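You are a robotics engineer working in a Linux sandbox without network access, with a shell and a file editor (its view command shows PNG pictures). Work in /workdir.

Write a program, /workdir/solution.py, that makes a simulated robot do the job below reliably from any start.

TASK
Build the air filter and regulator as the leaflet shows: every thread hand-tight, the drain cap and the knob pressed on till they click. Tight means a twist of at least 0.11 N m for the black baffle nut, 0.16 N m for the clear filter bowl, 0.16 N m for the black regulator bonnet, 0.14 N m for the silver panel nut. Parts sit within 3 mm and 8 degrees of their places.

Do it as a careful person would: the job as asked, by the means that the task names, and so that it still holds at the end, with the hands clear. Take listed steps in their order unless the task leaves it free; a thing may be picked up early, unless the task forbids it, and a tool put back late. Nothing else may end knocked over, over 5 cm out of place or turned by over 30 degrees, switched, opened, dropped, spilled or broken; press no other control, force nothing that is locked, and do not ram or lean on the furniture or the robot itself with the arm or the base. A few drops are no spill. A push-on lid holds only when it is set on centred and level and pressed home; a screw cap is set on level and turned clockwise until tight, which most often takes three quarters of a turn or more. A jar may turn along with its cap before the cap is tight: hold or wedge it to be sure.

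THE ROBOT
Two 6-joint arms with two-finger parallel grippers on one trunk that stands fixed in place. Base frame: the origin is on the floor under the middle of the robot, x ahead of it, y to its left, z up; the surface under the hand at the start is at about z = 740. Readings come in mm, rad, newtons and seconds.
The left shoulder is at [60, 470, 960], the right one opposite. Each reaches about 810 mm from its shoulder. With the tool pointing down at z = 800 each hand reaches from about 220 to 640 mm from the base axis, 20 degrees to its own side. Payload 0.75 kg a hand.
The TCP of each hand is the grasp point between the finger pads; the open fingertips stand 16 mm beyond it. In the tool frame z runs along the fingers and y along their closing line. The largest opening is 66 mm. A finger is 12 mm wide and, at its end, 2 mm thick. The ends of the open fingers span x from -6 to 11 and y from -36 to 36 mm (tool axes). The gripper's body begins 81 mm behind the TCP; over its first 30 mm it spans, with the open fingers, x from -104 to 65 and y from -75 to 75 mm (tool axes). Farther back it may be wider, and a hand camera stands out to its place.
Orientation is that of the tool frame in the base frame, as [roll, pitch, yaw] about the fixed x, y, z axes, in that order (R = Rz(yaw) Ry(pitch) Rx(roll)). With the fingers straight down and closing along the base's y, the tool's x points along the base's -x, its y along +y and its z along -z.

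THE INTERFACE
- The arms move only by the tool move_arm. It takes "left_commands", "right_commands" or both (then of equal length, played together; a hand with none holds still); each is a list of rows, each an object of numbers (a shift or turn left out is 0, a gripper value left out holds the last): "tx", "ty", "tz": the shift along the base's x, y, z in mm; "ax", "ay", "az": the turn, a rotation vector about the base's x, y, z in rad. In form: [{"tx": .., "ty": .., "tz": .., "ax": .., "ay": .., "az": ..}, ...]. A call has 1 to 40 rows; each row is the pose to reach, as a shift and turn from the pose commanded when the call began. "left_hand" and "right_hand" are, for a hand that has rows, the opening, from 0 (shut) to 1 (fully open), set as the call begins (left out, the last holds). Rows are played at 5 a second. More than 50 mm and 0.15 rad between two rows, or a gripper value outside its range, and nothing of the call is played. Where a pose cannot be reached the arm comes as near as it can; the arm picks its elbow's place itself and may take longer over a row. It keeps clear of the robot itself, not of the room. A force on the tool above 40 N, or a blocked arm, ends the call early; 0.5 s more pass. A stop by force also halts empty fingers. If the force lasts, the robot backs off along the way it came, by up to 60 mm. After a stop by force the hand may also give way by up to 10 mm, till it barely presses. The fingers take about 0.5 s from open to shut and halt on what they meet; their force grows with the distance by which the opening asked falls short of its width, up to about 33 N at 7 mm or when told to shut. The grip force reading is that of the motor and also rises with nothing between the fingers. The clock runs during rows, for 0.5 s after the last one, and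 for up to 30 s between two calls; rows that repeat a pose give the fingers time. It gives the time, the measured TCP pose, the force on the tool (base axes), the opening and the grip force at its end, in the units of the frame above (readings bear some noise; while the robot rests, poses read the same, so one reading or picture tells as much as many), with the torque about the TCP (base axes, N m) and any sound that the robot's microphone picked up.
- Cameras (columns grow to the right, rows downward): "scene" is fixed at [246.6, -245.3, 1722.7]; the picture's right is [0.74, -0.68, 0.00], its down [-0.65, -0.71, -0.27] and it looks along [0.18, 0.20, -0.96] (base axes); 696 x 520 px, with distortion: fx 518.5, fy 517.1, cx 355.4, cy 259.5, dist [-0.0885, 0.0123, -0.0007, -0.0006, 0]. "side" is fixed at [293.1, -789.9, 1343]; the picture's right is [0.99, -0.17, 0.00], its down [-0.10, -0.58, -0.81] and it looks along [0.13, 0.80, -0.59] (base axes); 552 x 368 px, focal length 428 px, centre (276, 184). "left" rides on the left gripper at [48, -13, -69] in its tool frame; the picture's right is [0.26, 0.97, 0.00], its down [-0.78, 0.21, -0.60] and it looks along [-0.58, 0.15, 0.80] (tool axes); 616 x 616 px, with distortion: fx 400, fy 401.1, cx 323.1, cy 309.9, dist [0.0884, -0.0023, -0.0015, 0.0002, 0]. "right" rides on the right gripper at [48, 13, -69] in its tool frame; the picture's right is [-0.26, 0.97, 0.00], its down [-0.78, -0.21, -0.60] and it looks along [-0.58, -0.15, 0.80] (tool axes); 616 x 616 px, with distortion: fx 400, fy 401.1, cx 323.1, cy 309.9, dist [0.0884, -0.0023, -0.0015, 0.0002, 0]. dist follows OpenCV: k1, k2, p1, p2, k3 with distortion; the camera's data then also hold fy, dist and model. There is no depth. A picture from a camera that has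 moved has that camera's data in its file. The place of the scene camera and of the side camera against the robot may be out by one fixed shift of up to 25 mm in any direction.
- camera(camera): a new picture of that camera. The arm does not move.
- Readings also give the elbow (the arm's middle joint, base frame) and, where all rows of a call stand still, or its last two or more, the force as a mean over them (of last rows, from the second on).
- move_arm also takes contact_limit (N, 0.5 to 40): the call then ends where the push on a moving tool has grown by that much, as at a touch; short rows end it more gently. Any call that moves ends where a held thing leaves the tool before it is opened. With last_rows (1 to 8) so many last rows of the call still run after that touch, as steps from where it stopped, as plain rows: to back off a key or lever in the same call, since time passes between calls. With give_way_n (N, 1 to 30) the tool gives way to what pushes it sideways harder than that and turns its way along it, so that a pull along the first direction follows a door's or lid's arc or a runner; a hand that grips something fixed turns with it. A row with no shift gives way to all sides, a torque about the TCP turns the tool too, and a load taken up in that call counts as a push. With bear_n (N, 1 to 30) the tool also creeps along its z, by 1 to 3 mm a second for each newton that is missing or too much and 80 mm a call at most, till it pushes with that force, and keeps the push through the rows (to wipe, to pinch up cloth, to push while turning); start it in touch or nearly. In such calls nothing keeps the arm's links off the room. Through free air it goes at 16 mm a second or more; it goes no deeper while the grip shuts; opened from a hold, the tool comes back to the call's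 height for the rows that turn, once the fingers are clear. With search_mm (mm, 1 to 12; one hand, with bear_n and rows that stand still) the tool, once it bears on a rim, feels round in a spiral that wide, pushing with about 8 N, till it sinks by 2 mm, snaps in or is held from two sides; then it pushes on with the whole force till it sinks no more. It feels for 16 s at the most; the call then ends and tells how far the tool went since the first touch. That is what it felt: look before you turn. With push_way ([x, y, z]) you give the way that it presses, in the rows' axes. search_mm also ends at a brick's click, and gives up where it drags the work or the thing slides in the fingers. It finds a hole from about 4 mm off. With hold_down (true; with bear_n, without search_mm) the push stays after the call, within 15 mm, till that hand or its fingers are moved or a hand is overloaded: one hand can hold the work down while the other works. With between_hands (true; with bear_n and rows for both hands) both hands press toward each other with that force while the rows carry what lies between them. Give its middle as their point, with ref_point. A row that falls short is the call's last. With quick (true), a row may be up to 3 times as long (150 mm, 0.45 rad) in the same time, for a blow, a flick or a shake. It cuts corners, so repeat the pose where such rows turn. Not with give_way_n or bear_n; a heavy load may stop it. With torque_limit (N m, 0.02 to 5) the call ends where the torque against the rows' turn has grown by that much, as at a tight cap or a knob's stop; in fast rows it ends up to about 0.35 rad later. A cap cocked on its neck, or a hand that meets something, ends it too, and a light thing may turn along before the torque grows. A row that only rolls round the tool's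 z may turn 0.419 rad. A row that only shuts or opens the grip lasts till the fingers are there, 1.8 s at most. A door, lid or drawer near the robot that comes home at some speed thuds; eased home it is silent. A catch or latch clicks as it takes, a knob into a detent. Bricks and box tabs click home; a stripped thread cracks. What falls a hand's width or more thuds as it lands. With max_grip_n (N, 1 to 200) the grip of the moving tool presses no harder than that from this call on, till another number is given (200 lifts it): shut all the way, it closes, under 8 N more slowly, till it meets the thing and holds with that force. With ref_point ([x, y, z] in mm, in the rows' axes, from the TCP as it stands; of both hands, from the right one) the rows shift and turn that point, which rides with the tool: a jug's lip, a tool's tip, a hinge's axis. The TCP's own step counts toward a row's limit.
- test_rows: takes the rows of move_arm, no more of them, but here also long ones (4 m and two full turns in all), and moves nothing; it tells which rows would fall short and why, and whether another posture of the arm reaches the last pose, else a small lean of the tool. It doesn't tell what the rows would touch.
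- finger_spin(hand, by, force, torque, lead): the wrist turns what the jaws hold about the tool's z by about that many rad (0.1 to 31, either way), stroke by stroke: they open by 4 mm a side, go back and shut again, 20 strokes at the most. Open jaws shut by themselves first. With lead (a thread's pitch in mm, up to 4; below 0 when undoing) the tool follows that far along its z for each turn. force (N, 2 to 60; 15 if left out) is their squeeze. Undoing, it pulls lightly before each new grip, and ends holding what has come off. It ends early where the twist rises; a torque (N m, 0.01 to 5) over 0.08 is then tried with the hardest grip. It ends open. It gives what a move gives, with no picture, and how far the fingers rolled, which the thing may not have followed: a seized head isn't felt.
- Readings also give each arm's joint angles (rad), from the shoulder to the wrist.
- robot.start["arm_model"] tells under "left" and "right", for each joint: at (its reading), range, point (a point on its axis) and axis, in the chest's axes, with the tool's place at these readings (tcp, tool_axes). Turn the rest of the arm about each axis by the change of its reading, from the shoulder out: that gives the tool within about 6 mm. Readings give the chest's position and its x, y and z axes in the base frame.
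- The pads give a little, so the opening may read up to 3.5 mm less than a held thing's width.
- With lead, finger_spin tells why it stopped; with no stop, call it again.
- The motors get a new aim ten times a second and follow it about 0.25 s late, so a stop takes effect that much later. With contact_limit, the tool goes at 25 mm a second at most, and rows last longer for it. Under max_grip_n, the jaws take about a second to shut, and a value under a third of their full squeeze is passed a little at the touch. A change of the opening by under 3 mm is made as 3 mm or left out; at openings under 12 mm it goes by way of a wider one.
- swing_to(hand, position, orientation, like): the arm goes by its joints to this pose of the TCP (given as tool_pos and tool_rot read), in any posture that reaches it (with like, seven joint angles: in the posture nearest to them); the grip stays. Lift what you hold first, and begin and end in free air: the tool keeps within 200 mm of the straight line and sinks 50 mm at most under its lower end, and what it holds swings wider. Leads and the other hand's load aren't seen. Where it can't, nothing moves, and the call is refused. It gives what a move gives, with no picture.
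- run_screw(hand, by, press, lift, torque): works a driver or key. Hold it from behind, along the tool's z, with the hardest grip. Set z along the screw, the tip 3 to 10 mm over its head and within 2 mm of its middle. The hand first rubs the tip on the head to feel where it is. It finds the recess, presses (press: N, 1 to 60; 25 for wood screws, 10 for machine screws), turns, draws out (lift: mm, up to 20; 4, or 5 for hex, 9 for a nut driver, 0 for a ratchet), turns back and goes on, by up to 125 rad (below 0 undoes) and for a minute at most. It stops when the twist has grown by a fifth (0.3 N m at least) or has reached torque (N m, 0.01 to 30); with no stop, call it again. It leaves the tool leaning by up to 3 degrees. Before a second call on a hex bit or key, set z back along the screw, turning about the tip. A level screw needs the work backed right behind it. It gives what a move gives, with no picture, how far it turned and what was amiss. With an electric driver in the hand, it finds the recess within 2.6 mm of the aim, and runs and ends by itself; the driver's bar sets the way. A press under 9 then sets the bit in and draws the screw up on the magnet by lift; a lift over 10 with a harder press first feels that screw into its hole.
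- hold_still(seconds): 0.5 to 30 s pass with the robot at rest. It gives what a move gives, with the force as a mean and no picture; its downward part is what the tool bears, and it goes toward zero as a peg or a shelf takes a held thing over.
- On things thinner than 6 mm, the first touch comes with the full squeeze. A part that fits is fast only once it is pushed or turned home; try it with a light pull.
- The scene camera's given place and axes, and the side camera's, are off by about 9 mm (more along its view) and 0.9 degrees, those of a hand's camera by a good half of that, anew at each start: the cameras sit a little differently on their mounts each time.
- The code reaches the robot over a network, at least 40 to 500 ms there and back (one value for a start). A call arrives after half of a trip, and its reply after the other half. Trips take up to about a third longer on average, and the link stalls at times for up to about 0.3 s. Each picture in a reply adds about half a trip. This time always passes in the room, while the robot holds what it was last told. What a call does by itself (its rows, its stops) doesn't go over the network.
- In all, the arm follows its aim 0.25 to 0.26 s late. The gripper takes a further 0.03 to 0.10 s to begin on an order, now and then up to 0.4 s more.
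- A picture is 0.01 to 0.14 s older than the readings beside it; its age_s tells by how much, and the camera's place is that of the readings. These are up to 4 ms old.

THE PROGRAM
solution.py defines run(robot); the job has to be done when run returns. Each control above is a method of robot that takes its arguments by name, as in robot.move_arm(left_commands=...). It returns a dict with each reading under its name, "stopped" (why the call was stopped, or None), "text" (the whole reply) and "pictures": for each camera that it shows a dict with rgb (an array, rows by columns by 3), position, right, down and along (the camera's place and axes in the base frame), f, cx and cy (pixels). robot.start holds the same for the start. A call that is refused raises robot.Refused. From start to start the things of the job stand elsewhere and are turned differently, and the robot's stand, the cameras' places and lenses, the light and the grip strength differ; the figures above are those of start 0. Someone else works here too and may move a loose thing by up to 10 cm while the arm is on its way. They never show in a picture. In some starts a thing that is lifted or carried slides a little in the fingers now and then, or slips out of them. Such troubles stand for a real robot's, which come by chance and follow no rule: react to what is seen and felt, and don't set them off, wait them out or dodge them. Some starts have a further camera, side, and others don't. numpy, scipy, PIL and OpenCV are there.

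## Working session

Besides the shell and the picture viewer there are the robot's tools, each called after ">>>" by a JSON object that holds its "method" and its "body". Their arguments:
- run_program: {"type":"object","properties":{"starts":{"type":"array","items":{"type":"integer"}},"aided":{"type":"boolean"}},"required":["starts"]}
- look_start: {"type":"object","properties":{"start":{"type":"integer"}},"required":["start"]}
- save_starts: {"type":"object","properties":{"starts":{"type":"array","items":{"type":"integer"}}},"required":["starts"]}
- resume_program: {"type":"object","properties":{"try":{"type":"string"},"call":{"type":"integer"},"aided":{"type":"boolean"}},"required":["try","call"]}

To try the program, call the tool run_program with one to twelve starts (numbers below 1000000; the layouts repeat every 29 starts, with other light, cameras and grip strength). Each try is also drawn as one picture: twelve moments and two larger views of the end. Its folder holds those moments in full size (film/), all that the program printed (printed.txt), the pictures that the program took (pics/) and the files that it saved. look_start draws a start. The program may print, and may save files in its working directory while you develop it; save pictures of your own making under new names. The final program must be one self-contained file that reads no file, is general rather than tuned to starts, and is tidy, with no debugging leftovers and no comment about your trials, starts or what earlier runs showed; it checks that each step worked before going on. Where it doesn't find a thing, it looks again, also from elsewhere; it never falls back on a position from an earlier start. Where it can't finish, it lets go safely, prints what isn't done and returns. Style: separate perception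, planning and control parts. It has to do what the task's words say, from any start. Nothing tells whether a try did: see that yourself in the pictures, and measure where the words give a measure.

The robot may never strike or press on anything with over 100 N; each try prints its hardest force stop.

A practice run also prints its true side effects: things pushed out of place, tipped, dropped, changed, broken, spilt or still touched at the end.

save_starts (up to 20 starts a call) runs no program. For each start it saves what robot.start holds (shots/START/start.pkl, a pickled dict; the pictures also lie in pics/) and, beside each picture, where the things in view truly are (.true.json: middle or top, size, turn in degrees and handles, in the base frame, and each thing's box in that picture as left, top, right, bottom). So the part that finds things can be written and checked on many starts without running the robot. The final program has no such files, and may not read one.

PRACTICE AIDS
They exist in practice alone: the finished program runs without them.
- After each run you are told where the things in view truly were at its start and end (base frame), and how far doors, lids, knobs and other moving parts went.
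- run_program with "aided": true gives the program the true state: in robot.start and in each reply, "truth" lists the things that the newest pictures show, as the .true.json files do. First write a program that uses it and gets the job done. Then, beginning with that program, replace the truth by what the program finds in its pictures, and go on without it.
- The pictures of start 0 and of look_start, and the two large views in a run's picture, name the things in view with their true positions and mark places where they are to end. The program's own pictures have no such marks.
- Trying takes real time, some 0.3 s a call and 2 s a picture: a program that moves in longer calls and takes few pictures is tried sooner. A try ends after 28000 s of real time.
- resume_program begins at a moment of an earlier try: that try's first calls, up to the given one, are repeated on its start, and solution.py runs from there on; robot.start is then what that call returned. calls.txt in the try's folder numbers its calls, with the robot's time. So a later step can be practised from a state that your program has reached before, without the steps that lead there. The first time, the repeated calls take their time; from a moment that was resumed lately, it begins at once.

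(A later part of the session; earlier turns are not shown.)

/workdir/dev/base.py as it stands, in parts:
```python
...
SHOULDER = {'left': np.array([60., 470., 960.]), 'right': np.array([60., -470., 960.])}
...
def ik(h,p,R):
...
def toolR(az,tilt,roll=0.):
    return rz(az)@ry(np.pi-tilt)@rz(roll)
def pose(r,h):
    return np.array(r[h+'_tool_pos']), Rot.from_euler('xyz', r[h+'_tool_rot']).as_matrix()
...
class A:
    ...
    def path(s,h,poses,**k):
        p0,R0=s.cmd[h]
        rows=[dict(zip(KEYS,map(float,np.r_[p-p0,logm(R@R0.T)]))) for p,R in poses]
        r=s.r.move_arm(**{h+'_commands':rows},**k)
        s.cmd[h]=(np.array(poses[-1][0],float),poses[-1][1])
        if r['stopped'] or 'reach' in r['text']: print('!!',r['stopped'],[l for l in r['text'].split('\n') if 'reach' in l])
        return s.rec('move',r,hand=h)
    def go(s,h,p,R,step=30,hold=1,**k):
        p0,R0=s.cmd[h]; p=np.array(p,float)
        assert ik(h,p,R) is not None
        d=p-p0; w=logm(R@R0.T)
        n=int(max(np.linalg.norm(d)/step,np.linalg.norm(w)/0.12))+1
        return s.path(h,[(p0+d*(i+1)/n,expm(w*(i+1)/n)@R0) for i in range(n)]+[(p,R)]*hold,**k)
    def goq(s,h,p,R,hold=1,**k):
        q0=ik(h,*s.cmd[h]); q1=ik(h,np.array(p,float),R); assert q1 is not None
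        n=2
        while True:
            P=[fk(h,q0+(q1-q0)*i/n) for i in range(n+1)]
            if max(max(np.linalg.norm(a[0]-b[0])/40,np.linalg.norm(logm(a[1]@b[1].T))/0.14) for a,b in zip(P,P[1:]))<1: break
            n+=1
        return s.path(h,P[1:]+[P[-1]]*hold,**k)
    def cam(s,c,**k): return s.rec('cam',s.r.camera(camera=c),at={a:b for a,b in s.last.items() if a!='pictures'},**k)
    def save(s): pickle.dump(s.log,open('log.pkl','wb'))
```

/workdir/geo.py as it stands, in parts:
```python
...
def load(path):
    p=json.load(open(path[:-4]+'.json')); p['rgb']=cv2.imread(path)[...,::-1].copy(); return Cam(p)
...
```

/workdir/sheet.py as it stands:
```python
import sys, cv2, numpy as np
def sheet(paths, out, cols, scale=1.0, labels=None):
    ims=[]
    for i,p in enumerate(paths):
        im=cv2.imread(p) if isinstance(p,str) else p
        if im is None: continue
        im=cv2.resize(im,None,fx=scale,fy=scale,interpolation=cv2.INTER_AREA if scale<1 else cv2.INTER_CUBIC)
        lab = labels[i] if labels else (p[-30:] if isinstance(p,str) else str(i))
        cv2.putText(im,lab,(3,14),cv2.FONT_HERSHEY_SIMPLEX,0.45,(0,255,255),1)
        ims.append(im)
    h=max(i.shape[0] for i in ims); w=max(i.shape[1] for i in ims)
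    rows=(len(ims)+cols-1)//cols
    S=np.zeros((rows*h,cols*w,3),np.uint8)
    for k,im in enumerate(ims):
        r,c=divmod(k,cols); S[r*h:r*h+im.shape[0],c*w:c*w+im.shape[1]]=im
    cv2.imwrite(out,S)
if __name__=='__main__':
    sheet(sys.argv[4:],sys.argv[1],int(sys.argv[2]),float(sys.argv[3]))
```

View /workdir/v/a.png

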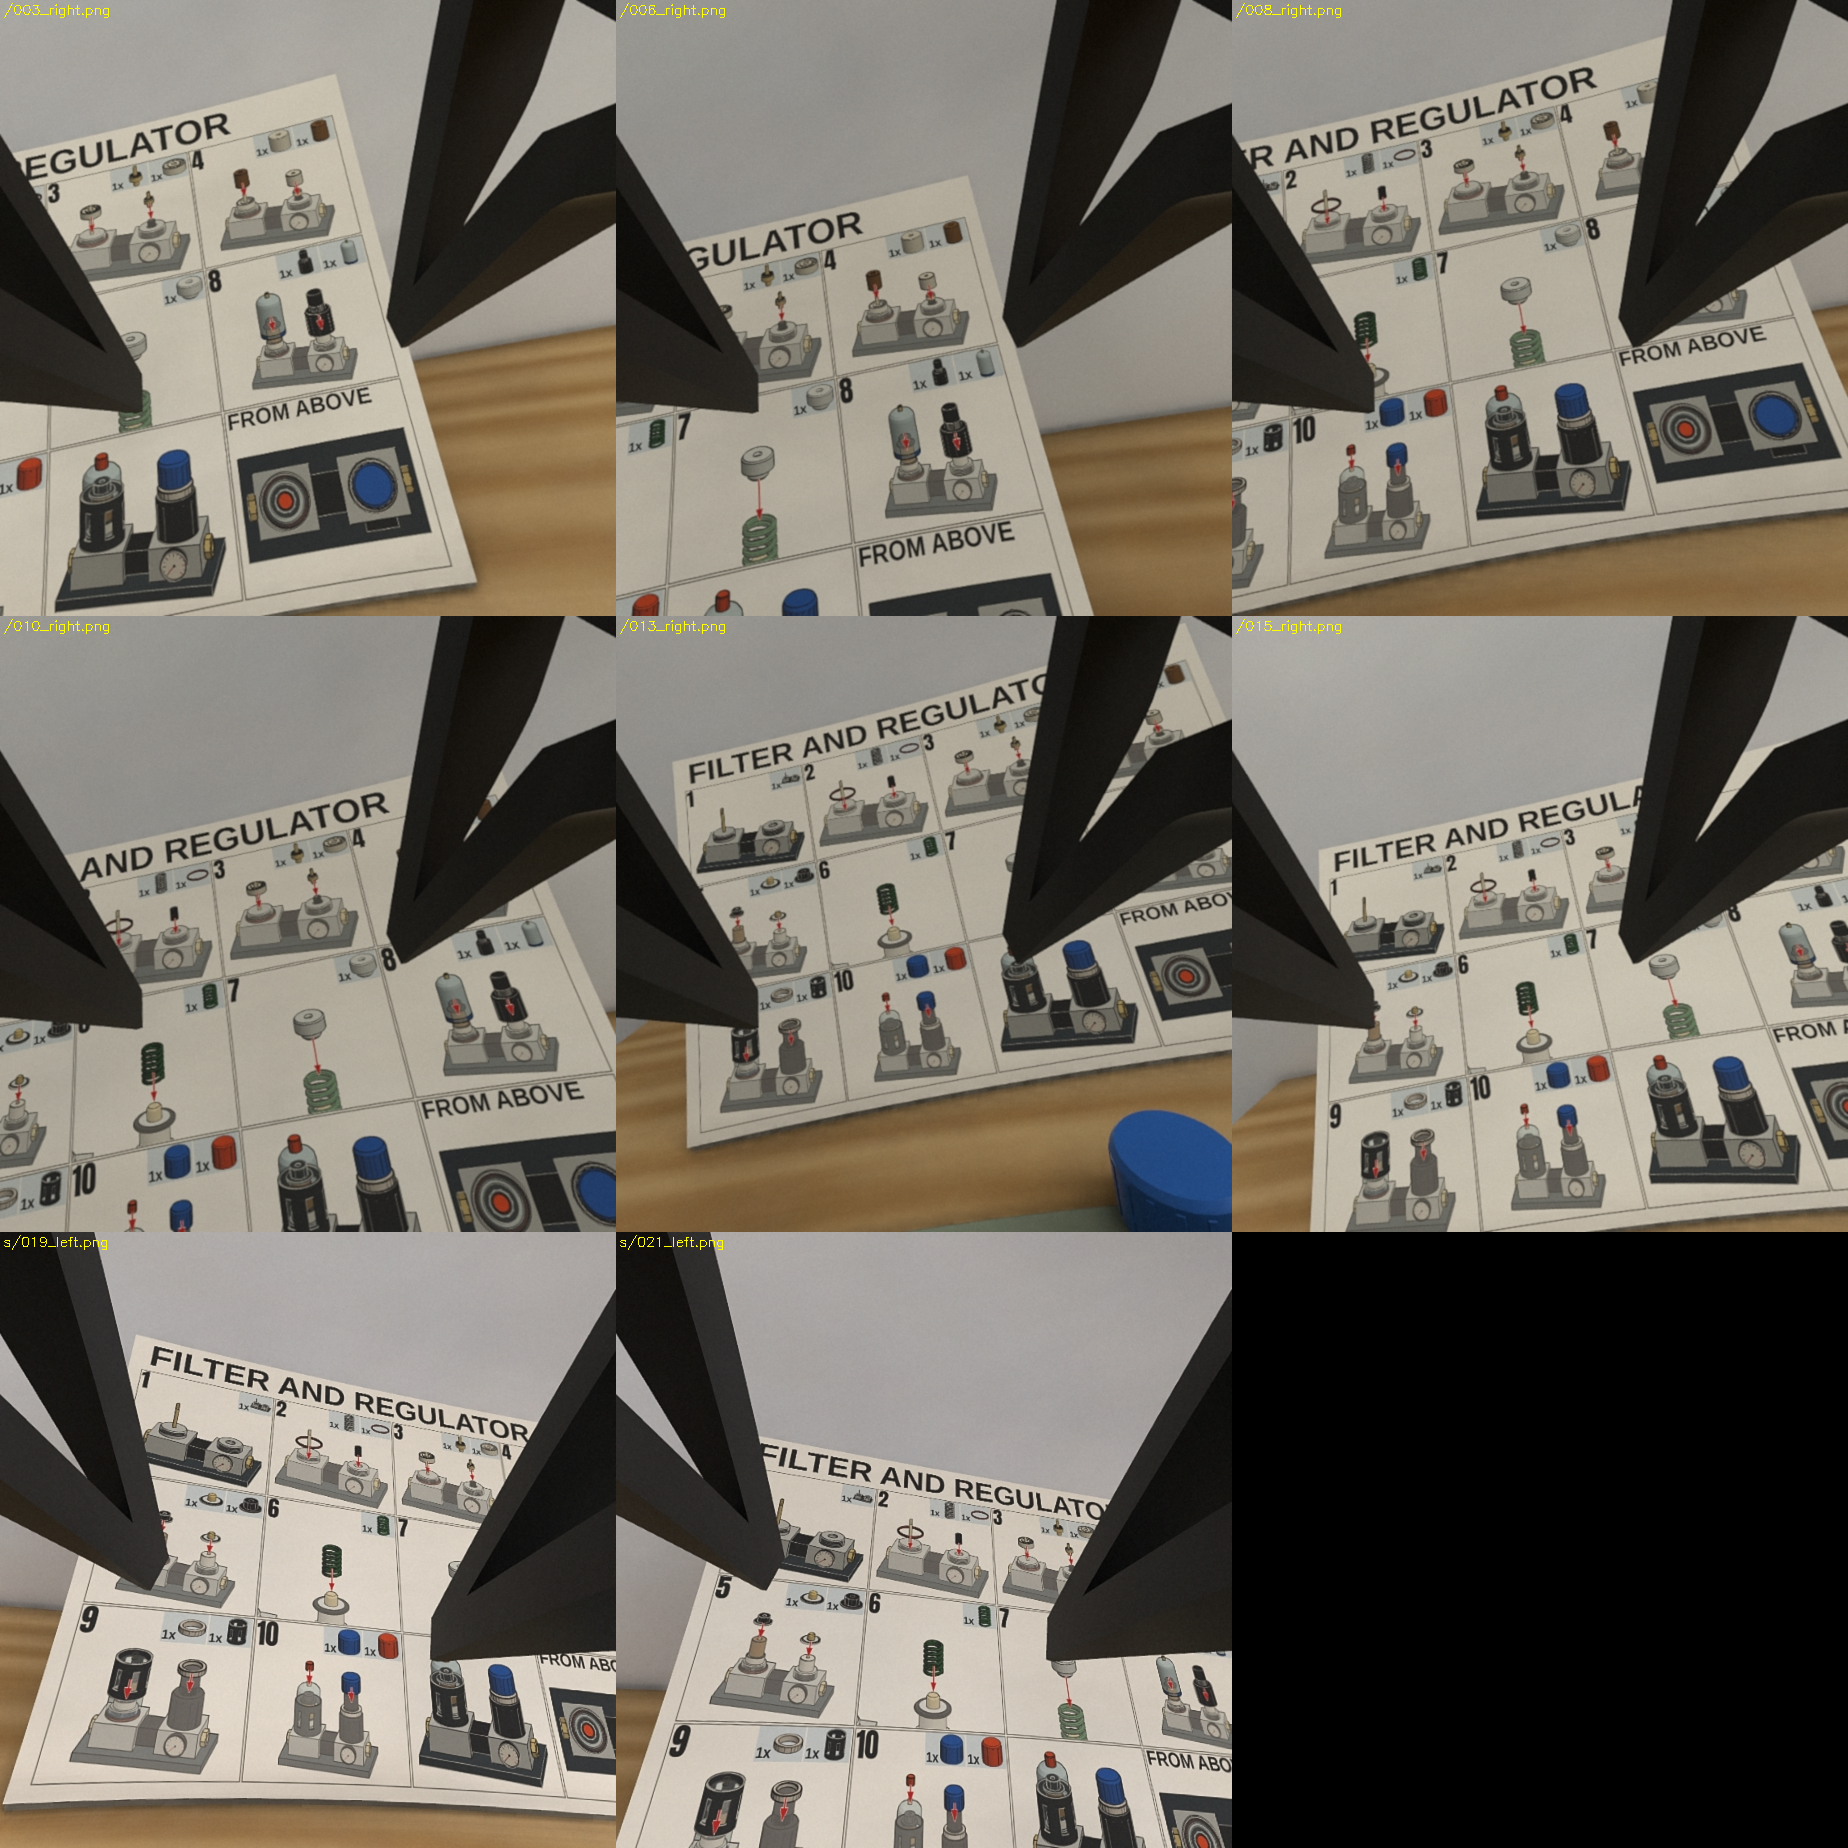

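```bash
cd /workdir
python3 - <<'E'
from sheet import *
P='runs/005_start0/pics/'
r=lambda n:cv2.imread(P+n)[::-1,::-1]
sheet([r('010_right.png')[215:375,100:370].copy(),r('006_right.png')[220:380,100:370].copy(),r('021_left.png')[340:500,60:330].copy(),r('003_right.png')[440:600,40:310].copy()],'v/a.png',2,3.3)
import sys; sys.path.insert(0,'dev')
from base import *
np.set_printoptions(suppress=True,linewidth=200,precision=1)
L=pickle.load(open('runs/005_start0/log.pkl','rb'))
for i,d in enumerate(L):
    if d['kind']=='cam' or i<18 or (46<i<92) or i>112: continue
    h='right'; p,R=pose(d,h); pc,Rc=d['cmd'][h]
    print(i,d['time_s'],pc,p-pc,1000*(ik(h,p,R)-ik(h,pc,Rc)),np.array(d[h+'_ft_force']))
print(L[19]['text'])
E
```

```text
18 23.7 [ 300. -330. 1050.] [ 0.2  1.7 -0.1] [-1.7  5.2 -4.5  9.2  2.  -3.7] [6.6 3.9 1.6]
19 26.3 [ 470. -115.  900.] [-3.6 -7.6  0.8] [-13.2 -19.   24.   32.    7.9 -32.9] [-8.2 -7.2  0.5]
20 28.9 [ 470. -115.  900.] [-3.6 -7.4  0.9] [-12.8 -18.8  23.2  31.7   8.5 -32.3] [-7.9 -7.1  1.2]
21 31.4 [ 470. -115.  900.] [-3.6 -7.4  0.9] [-12.4 -19.5  25.1  29.6   5.3 -30.3] [-7.7 -7.   0.6]
22 34.0 [ 470. -115.  900.] [-3.6 -7.4  0.9] [-12.4 -19.5  25.1  29.6   5.3 -30.3] [-7.9 -6.9  1.2]
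23 34.7 [ 472.5 -115.   900. ] [-4.  -5.5  0.6] [ -9.4 -17.1  23.   30.2   3.1 -31.6] [-8.3 -7.   0.4]
24 35.5 [ 475. -115.  900.] [-4.8 -4.1  0.4] [ -5.3 -16.3  22.9  24.9   1.5 -25.5] [-9.  -7.3  0.3]
25 36.2 [ 477.5 -115.   900. ] [-4.7 -2.2  0.6] [ -3.3 -13.5  18.2  27.4   1.4 -26.6] [-9.5 -6.6  0. ]
26 37.0 [ 480. -115.  900.] [-5.  -2.5  0.5] [ -3.4 -14.6  20.5  27.3   0.3 -26.6] [-9.9 -7.3  0.7]
27 37.7 [ 482.5 -115.   900. ] [-4.8 -2.3  0.2] [ -3.4 -13.4  19.6  27.1   0.  -26.3] [-8.9 -6.4 -0.1]
28 38.5 [ 485. -115.  900.] [-5.2 -2.2 -0.3] [ -2.7 -13.   20.6  26.4  -0.2 -25.1] [-9.5 -6.9 -0.1]
29 39.2 [ 487.5 -115.   900. ] [-4.9 -1.5 -0.3] [ -1.9 -10.6  16.2  25.3   2.8 -25.2] [-9.4 -6.1 -0.6]
30 40.0 [ 490. -115.  900.] [-4.5 -1.5 -0.9] [ -2.1  -8.9  15.5  23.7   1.8 -22.3] [-9.2 -7.  -0.7]
31 40.7 [ 492.5 -115.   900. ] [-4.2 -1.6 -0.2] [ -2.7 -10.2  15.9  24.1   0.8 -23.1] [-9.4 -6.8  0.2]
32 41.5 [ 495. -115.  900.] [-4.4 -1.1 -0.1] [ -1.6  -9.8  15.   23.1   1.4 -21.2] [-10.   -7.1   0.2]
33 42.2 [ 497.5 -115.   900. ] [-4.  -1.4 -0.6] [ -3.1  -8.8  15.1  25.8   0.4 -24.6] [-10.4  -7.4  -1.3]
34 43.0 [ 500. -115.  900.] [-5.3 -1.2 -0.4] [ -1.4 -11.   17.5  25.8   2.3 -23.1] [-10.   -8.    0.2]
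35 43.8 [ 497.5 -115.   900. ] [-2.8 -1.2 -0.4] [ -4.7  -4.9   7.1  28.3   6.6 -27.9] [0.5 1.  1.8]
36 44.5 [ 495. -115.  900.] [-0.8 -1.9 -2.1] [ -8.6   0.9   3.4  31.6   4.6 -34.1] [4.6 3.  2.4]
37 45.3 [ 492.5 -115.   900. ] [-0.8 -2.4 -5.5] [ -8.6   6.7   4.3  28.6   2.7 -30.1] [5.5 3.6 1.3]
38 46.0 [ 490. -115.  900.] [-0.6 -2.7 -8.3] [ -9.4  13.4   0.8  29.    6.4 -31.1] [6.1 4.6 1.1]
39 46.8 [ 487.5 -115.   900. ] [ -0.9  -3.4 -11.7] [-10.1  19.2   1.3  29.6   7.1 -32.4] [ 8.5  5.1 -0.9]
40 47.5 [ 485. -115.  900.] [ -1.   -3.4 -14.3] [-10.   24.4   0.8  29.8   6.3 -32.6] [ 8.9  6.4 -0.7]
41 48.3 [ 482.5 -115.   900. ] [ -1.4  -3.  -16.6] [ -9.   29.8  -1.3  30.    7.9 -32.8] [ 8.9  7.6 -2.2]
42 49.0 [ 480. -115.  900.] [ -1.3  -3.2 -19.2] [ -9.4  35.6  -3.   29.8   8.7 -32. ] [11.8  8.  -2.3]
43 49.8 [ 477.5 -115.   900. ] [ -1.1  -3.7 -18.7] [-10.6  33.6  -0.5  31.2   6.1 -34.3] [10.5  8.3 -2.1]
44 50.5 [ 475. -115.  900.] [ -1.2  -3.1 -17.3] [ -9.5  32.4  -3.5  30.7  10.2 -32.9] [10.9  7.8 -3.1]
45 51.3 [ 472.5 -115.   900. ] [ -1.1  -2.8 -17.3] [ -8.3  33.2  -4.7  26.8  10.4 -28.7] [10.6  8.4 -2.2]
46 52.0 [ 470. -115.  900.] [ -0.7  -3.5 -17.5] [-10.1  33.1  -3.5  28.6   9.3 -31.8] [10.8  8.1 -2.3]
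92 86.8 [ 470. -115.  905.] [-1.4 -0.4  0.8] [ -4.6  -2.8  -0.4  26.6   9.  -27. ] [2.7 2.4 3.2]
93 87.6 [ 470.  -115.   902.5] [-1.7 -0.6  1.9] [ -4.5  -6.7   2.9  26.8   6.6 -27.1] [2.  1.8 3.5]
94 88.3 [ 470. -115.  900.] [-1.7 -0.8  3.8] [ -4.4 -10.6   3.1  25.1   8.3 -25.8] [1.4 2.7 4.2]
95 89.1 [ 471.5 -116.6  907.7] [-3.2 -1.1 -8. ] [ -4.1   9.    8.3  31.1   0.5 -30.2] [6.3 5.9 1.5]
96 90.0 [ 485.6 -103.6  891.6] [-3.5 -3.8 -0.3] [ -7.2 -14.4  23.7  28.5  -7.5 -28.7] [-9.1 -8.5 -0.6]
97 91.4 [ 442.1 -117.6  885. ] [ -2.   -4.7 -16. ] [-10.1  26.1   6.1  32.3   0.3 -39.2] [ 8.9  8.8 -2.7]
98 92.3 [ 474.9 -102.5  898.5] [-7.1 -3.3 -0.7] [  1.  -17.7  28.5  16.6  -0.9 -18. ] [-7.8 -5.9  1.2]
99 93.3 [ 480.8 -113.9  891.1] [-4.7 -2.9 -0.4] [ -4.8 -15.   25.5  29.9  -8.6 -33.4] [-9.4 -7.  -0.1]
100 94.5 [ 457.9 -117.5  898.1] [ -4.4  -1.6 -17.2] [ -3.   28.1   6.2  30.1   2.7 -28.6] [ 9.1  9.1 -2.6]
101 95.2 [ 462.2 -116.6  909.4] [ -4.9  -1.5 -16.4] [ -2.4  25.2   6.8  33.7   7.7 -34.8] [ 9.4  7.6 -2.7]
102 96.4 [ 486.2 -105.6  903.2] [-4.9 -1.6 -0.3] [ -3.1 -12.8  22.9  26.3  -5.2 -18.5] [-10.1  -7.6   0.2]
103 97.5 [491.6 -99.2 904.3] [-4.3 -5.9 -0.8] [ -8.6 -16.8  27.8  24.2  -0.3 -26.8] [-8.3 -9.   1.2]
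104 98.5 [ 454.5 -110.3  905.2] [ -0.5  -2.3 -15.6] [ -9.   31.2  -7.2  37.9  12.  -41.9] [ 9.7  7.8 -1.2]
105 99.6 [ 464.8 -129.   920.9] [ -6.1  -2.3 -19.6] [ -2.2  25.6  17.6  26.5  -3.1 -20.4] [-0.8  0.4 -5.4]
106 101.0 [489.  -99.2 907.6] [-2.  -4.3  0.3] [ -9.5 -13.5  20.3  23.8  -4.9 -22.7] [-9.3 -9.1 -1.2]
107 101.8 [ 482.  -122.4  921.9] [ -2.9  -1.1 -16.5] [ -3.2  29.2  -1.7  22.4  11.2 -25.2] [10.6  8.8 -2.2]
108 103.0 [470.6 -91.  902.3] [-3.7 -5.3  0.2] [ -9.8 -16.1  21.6  34.5   2.5 -38.5] [-7.9 -8.9  0.9]
109 104.4 [ 454.7 -107.4  907. ] [ -2.5  -1.9 -16.3] [ -8.   30.8  -3.7  42.2  16.1 -45.1] [ 9.7  9.1 -2.1]
110 105.2 [466.6 -96.1 894.8] [-2.3 -5.3 -0. ] [-12.1 -15.8  26.5  34.7 -10.5 -36.3] [-7.8 -7.4 -0.7]
111 106.2 [ 471.9 -122.   883.9] [-1.7  0.7  1. ] [ -5.   -2.2  -1.5  35.4   8.1 -32.7] [2.8 3.  1.8]
112 107.3 [ 468.  -127.9  910.5] [ -2.4  -4.  -16.5] [-11.7  25.3   6.8  40.3   3.4 -44.1] [ 9.8  7.8 -2.2]
time_s: 26.3
left_tool_pos: [250.4, 330.7, 1054.5]
left_tool_rot: [-3.132, 0.002, 3.14]
left_ft_force: [5.5, -5.7, 2.6]
left_wrist_torque: [-0.09, -0.23, 0.02]
left_grip_width: 66.0
left_grasp_force: 0.1
left_joint angles: [0.627, -0.412, 0.0, 1.997, 0.007, 1.55, 0.623]
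left_elbow: [7.1, 508.0, 1259.1]
right_tool_pos: [466.4, -122.6, 900.8]
right_tool_rot: [3.127, 0.487, -2.447]
right_ft_force: [-8.2, -7.2, 0.5]
right_wrist_torque: [-0.14, 0.18, -0.06]
right_grip_width: 66.0
right_grasp_force: 0.1
right_joint angles: [0.703, 0.405, 0.0, 1.632, 0.017, 0.618, -0.007]
right_elbow: [192.0, -358.0, 1212.0]
right joints allow a turn about the tool's z of: [2.967, -2.967]
chest position: [-0.0, 0.0, 960.1]
chest axes: [[1.0, 0.0, 0.0], [0.0, 1.0, 0.0], [0.0, 0.0, 1.0]]
```

View /workdir/v/a.png

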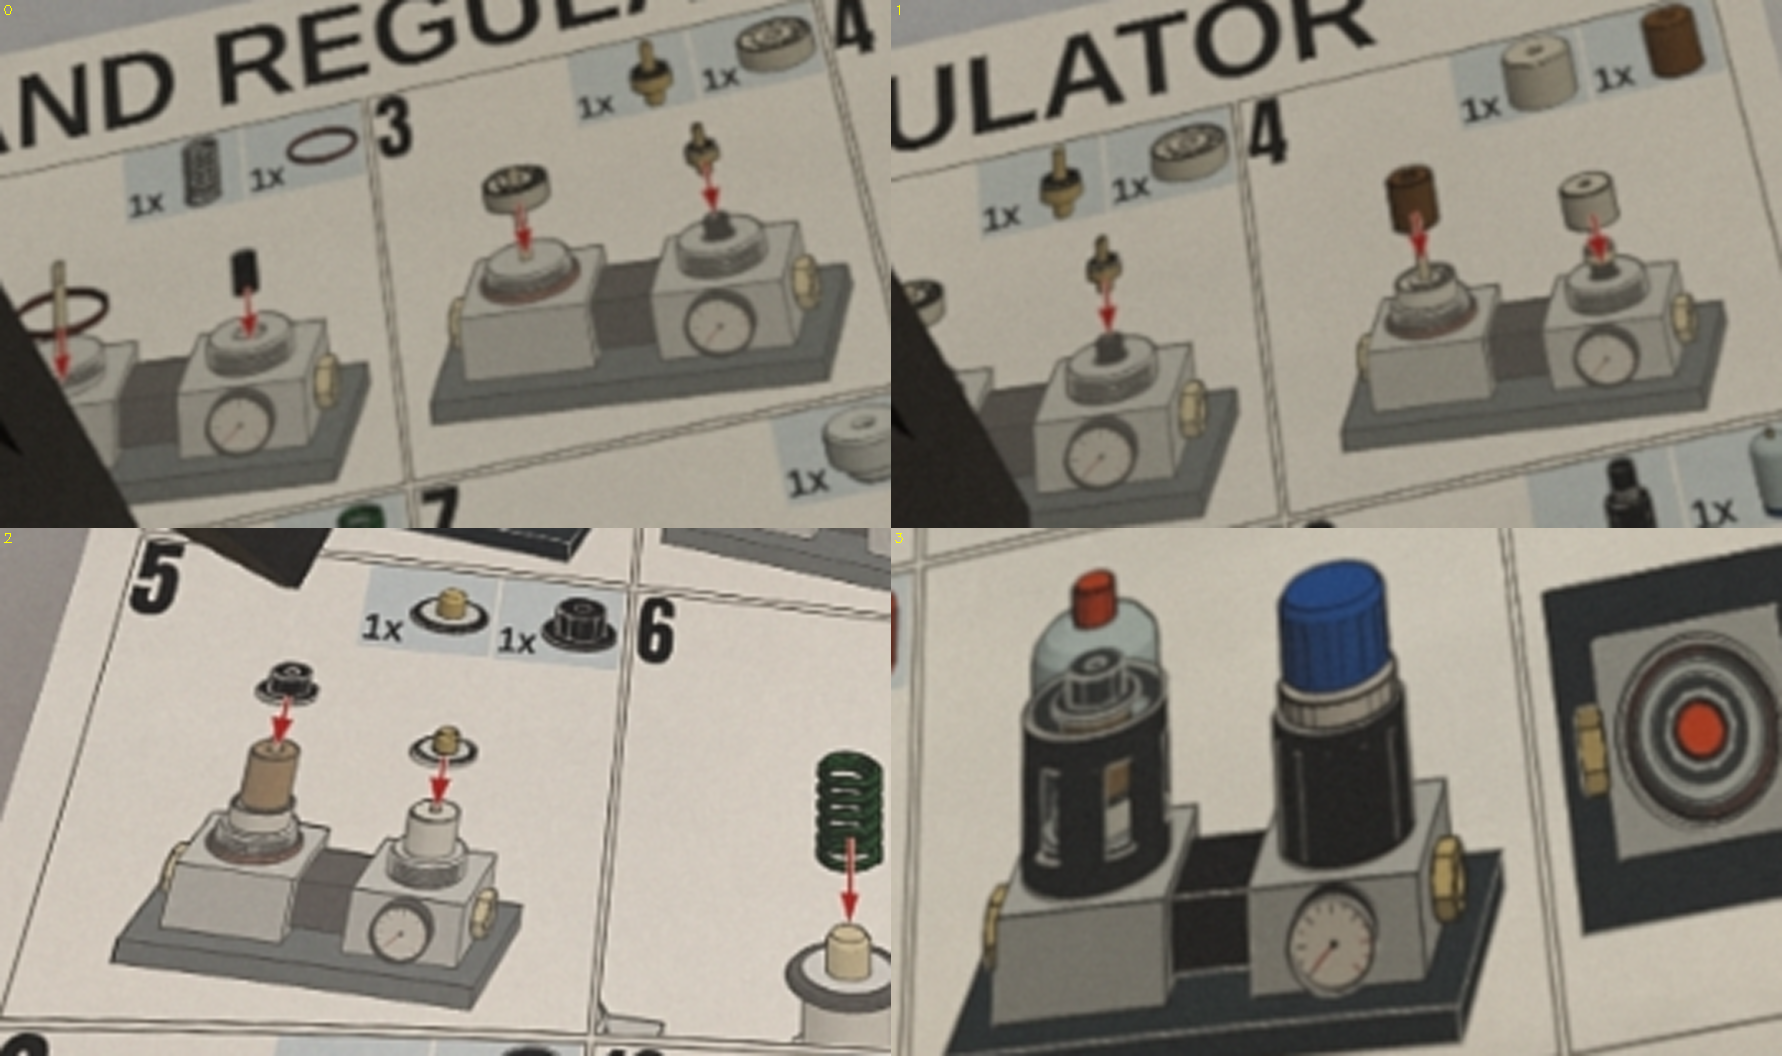

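```bash
cd /workdir
cat > dev/e2.py <<'E'
def azim(h,p): return np.arctan2(p[1]-SHOULDER[h][1],p[0]-SHOULDER[h][0])
def look(a,h,target,az,tilt,dist,side=0.):
    R=toolR(az,tilt); c=np.array([48,13 if h=='right' else -13,-69.])
    al=np.array([-0.58,-0.15 if h=='right' else 0.15,0.8])
    d=-c/np.linalg.norm(c)+np.array([0.2,side,0.15]); d/=np.linalg.norm(d)
    p=np.array(target,float)-R@(c+d*dist)
    if ik(h,p,R) is None: print('skip',h,target,az,tilt,dist); return
    a.goq(h,p,R); a.cam(h)
def run(robot):
    a=A(robot)
    a.goq('left',[250,330,1050],toolR(0,0))
    a.goq('right',[520,-420,1000],toolR(0,1.0))
    for w in (1,0.75,0.5,0.25,0.1,0,1):
        a.go('right',*a.cmd['right'],right_hand=w,hold=3); a.cam('right',tag='finger')
    a.goq('right',[380,-200,1000],toolR(0.3,0.3))
    F=np.array([490,-20,815.]); G=np.array([490,-115,815.])
    for az in (0.0,0.7,1.3):
        for tilt in (0.0,0.35,0.7):
            for dist in (150,230):
                look(a,'right',G+[0,0,0 if tilt<0.6 else 25],az,tilt,dist)
    a.goq('right',[330,-250,1000],toolR(0.3,0.3))
    a.goq('right',[250,-330,1050],toolR(0,0))
    a.goq('left',[520,420,1000],toolR(0,1.0))
    for w in (1,0.75,0.5,0.25,0.1,0,1):
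        a.go('left',*a.cmd['left'],left_hand=w,hold=3); a.cam('left',tag='finger')
    a.goq('left',[380,100,1000],toolR(-0.3,0.3))
    for az in (-0.2,-0.7,-1.2):
        for tilt in (0.0,0.35,0.7):
            for dist in (170,240):
                look(a,'left',F+[0,0,15 if tilt<0.6 else 45],az,tilt,dist)
    a.goq('left',[330,200,1000],toolR(-0.3,0.3))
    a.goq('left',[250,330,1050],toolR(0,0))
    a.cam('scene'); a.cam('side')
    a.save()
E
cat dev/base.py dev/e2.py > solution.py
```

```text
(no output)
```

>>> {"method": "run_program", "body": {"starts": [0]}}

```text
start 0: the program ran to its end; ended at 95 s after 99 calls; force stops 0; side effects: none; picture: runs/006_start0/film.png
truly, at the start (base frame, mm): red bowl seal middle [345.0, 70.0, 761.0], turned -90.0 degrees; white swirl vane middle [345.0, 150.0, 758.0], turned -90.0 degrees; bronze filter element middle [345.0, 225.0, 768.0], turned -90.0 degrees; black bowl guard middle [465.0, 225.0, 782.0], turned -90.0 degrees; small valve spring middle [379.0, -295.0, 763.0], turned -123.0 degrees; brass poppet middle [414.0, -179.0, 767.0], turned 104.0 degrees; white valve seat middle [345.0, -350.0, 763.0], turned -90.0 degrees; black diaphragm middle [285.0, -377.0, 755.0], turned -58.0 degrees; green main spring middle [308.0, -112.0, 768.0], turned 42.0 degrees; steel spring button middle [562.0, -354.0, 759.0], turned 127.0 degrees; black baffle nut middle [423.0, 87.0, 759.0], turned -124.0 degrees; clear filter bowl middle [540.0, 140.0, 800.0], turned -90.0 degrees; orange drain cap middle [430.0, 145.0, 759.0], turned -90.0 degrees; black regulator bonnet middle [499.0, -386.0, 778.0], turned -69.0 degrees; silver panel nut middle [631.0, -289.0, 745.0], turned -159.0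 degrees; blue adjusting knob middle [587.0, -120.0, 767.0], turned -140.0 degrees
truly, at the end (base frame, mm): red bowl seal middle [345.0, 70.0, 761.0], turned -90.0 degrees; white swirl vane middle [345.0, 150.0, 758.0], turned -90.0 degrees; bronze filter element middle [345.0, 225.0, 768.0], turned -90.0 degrees; black bowl guard middle [465.0, 225.0, 782.0], turned -90.0 degrees; small valve spring middle [379.0, -295.0, 763.0], turned -123.0 degrees; brass poppet middle [414.0, -179.0, 767.0], turned 104.0 degrees; white valve seat middle [345.0, -350.0, 763.0], turned -90.0 degrees; black diaphragm middle [285.0, -377.0, 755.0], turned -58.0 degrees; green main spring middle [308.0, -112.0, 768.0], turned 42.0 degrees; steel spring button middle [562.0, -354.0, 759.0], turned 127.0 degrees; black baffle nut middle [423.0, 87.0, 759.0], turned -124.0 degrees; clear filter bowl middle [540.0, 140.0, 800.0], turned -90.0 degrees; orange drain cap middle [430.0, 145.0, 759.0], turned -90.0 degrees; black regulator bonnet middle [499.0, -386.0, 778.0], turned -69.0 degrees; silver panel nut middle [631.0, -289.0, 745.0], turned -159.0 degrees; blue adjusting knob middle [587.0, -120.0, 767.0], turned -140.0 degrees
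skip left [490. -20. 830.] -0.2 0.0 170
skip left [490. -20. 830.] -0.2 0.0 240
skip left [490. -20. 830.] -0.7 0.0 170
skip left [490. -20. 830.] -0.7 0.0 240
skip left [490. -20. 830.] -1.2 0.0 170
skip left [490. -20. 830.] -1.2 0.0 240
```

```bash
cd /workdir; ls runs/006_start0/pics | grep -v json | tr '\n' ' '; python3 - <<'E'
from sheet import *
import glob
f=sorted(glob.glob('runs/006_start0/pics/*_right.png'))[1:]
g=[f[i] for i in (0,2,5,7,9,11,15,17,21)]
sheet([cv2.imread(x) for x in g],'v/a.png',3,1,[x[-14:] for x in g])
E
```

```text
000_left.png 000_right.png 000_scene.png 000_side.png 005_right.png 007_right.png 009_right.png 012_right.png 014_right.png 016_right.png 019_right.png 022_right.png 025_right.png 027_right.png 029_right.png 031_right.png 034_right.png 036_right.png 038_right.png 041_right.png 043_right.png 045_right.png 047_right.png 050_right.png 052_right.png 054_right.png 056_right.png 059_right.png 061_right.png 068_left.png 070_left.png 072_left.png 074_left.png 077_left.png 079_left.png 081_left.png 085_left.png 087_left.png 089_left.png 092_left.png 094_left.png 096_left.png 098_left.png 101_left.png 103_left.png 105_left.png 107_left.png 110_left.png 113_scene.png 114_side.png 
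```

View /workdir/v/a.png

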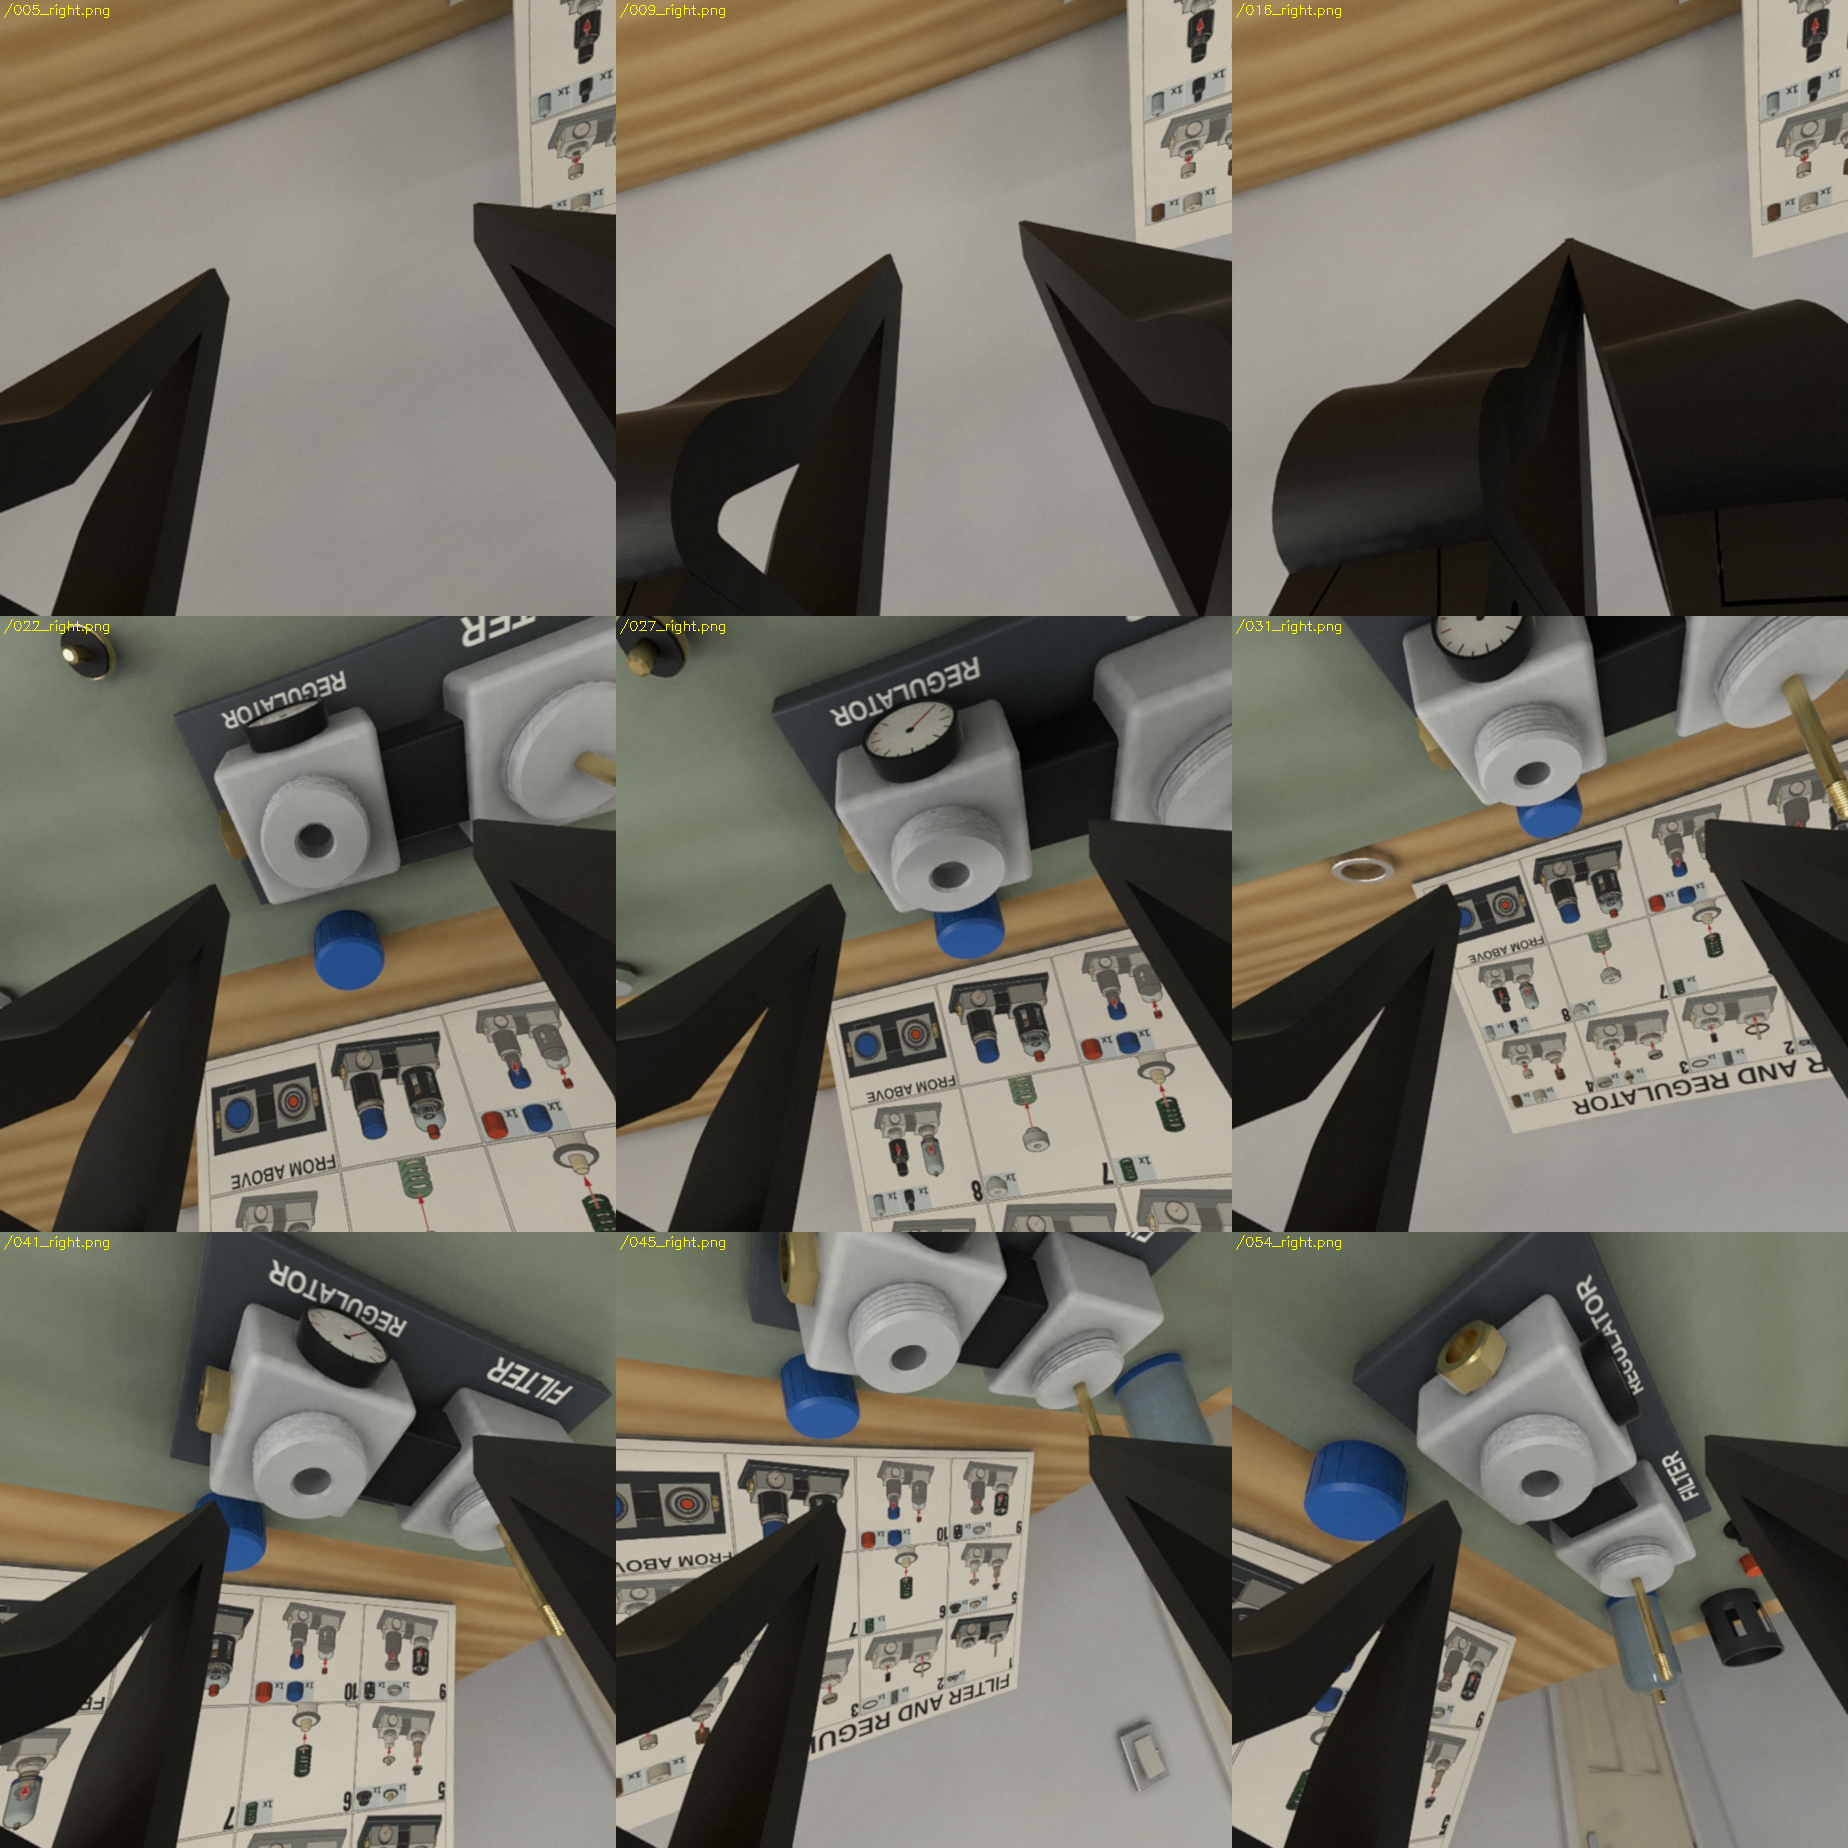

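```bash
cd /workdir; python3 - <<'E'
from sheet import *
import glob,pickle
L=pickle.load(open('runs/006_start0/log.pkl','rb'))
print([ (d['at']['right_grip_width'],d['at']['left_grip_width'],d['at']['right_grasp_force']) for d in L if d.get('tag')=='finger'])
P='runs/006_start0/pics/'
def g(n,box,k): 
    im=cv2.imread(P+n)[box[1]:box[3],box[0]:box[2]].astype(float)
    return cv2.resize((255*(im/255)**0.55).astype('u1'),None,fx=k,fy=k,interpolation=cv2.INTER_CUBIC)
sheet([g('012_right.png',(270,200,410,340),4.4),g('014_right.png',(270,200,410,340),4.4),g('016_right.png',(270,200,410,340),4.4),g('068_left.png',(0,0,616,616),1),g('074_left.png',(0,0,616,616),1),g('079_left.png',(0,0,616,616),1)],'v/a.png',3,1)
E
```

```text
[(66.0, 66.0, 0.0), (50.0, 66.0, 0.1), (33.0, 66.0, 0.1), (17.0, 66.0, 0.0), (6.0, 66.0, 0.1), (0.0, 66.0, 25.6), (65.6, 66.0, 0.0), (65.6, 66.0, 0.0), (65.6, 50.0, 0.1), (65.6, 33.0, 0.1), (65.6, 17.0, 0.0), (65.6, 6.0, 0.1), (65.6, 0.0, 0.1), (65.6, 65.6, 0.1)]
```

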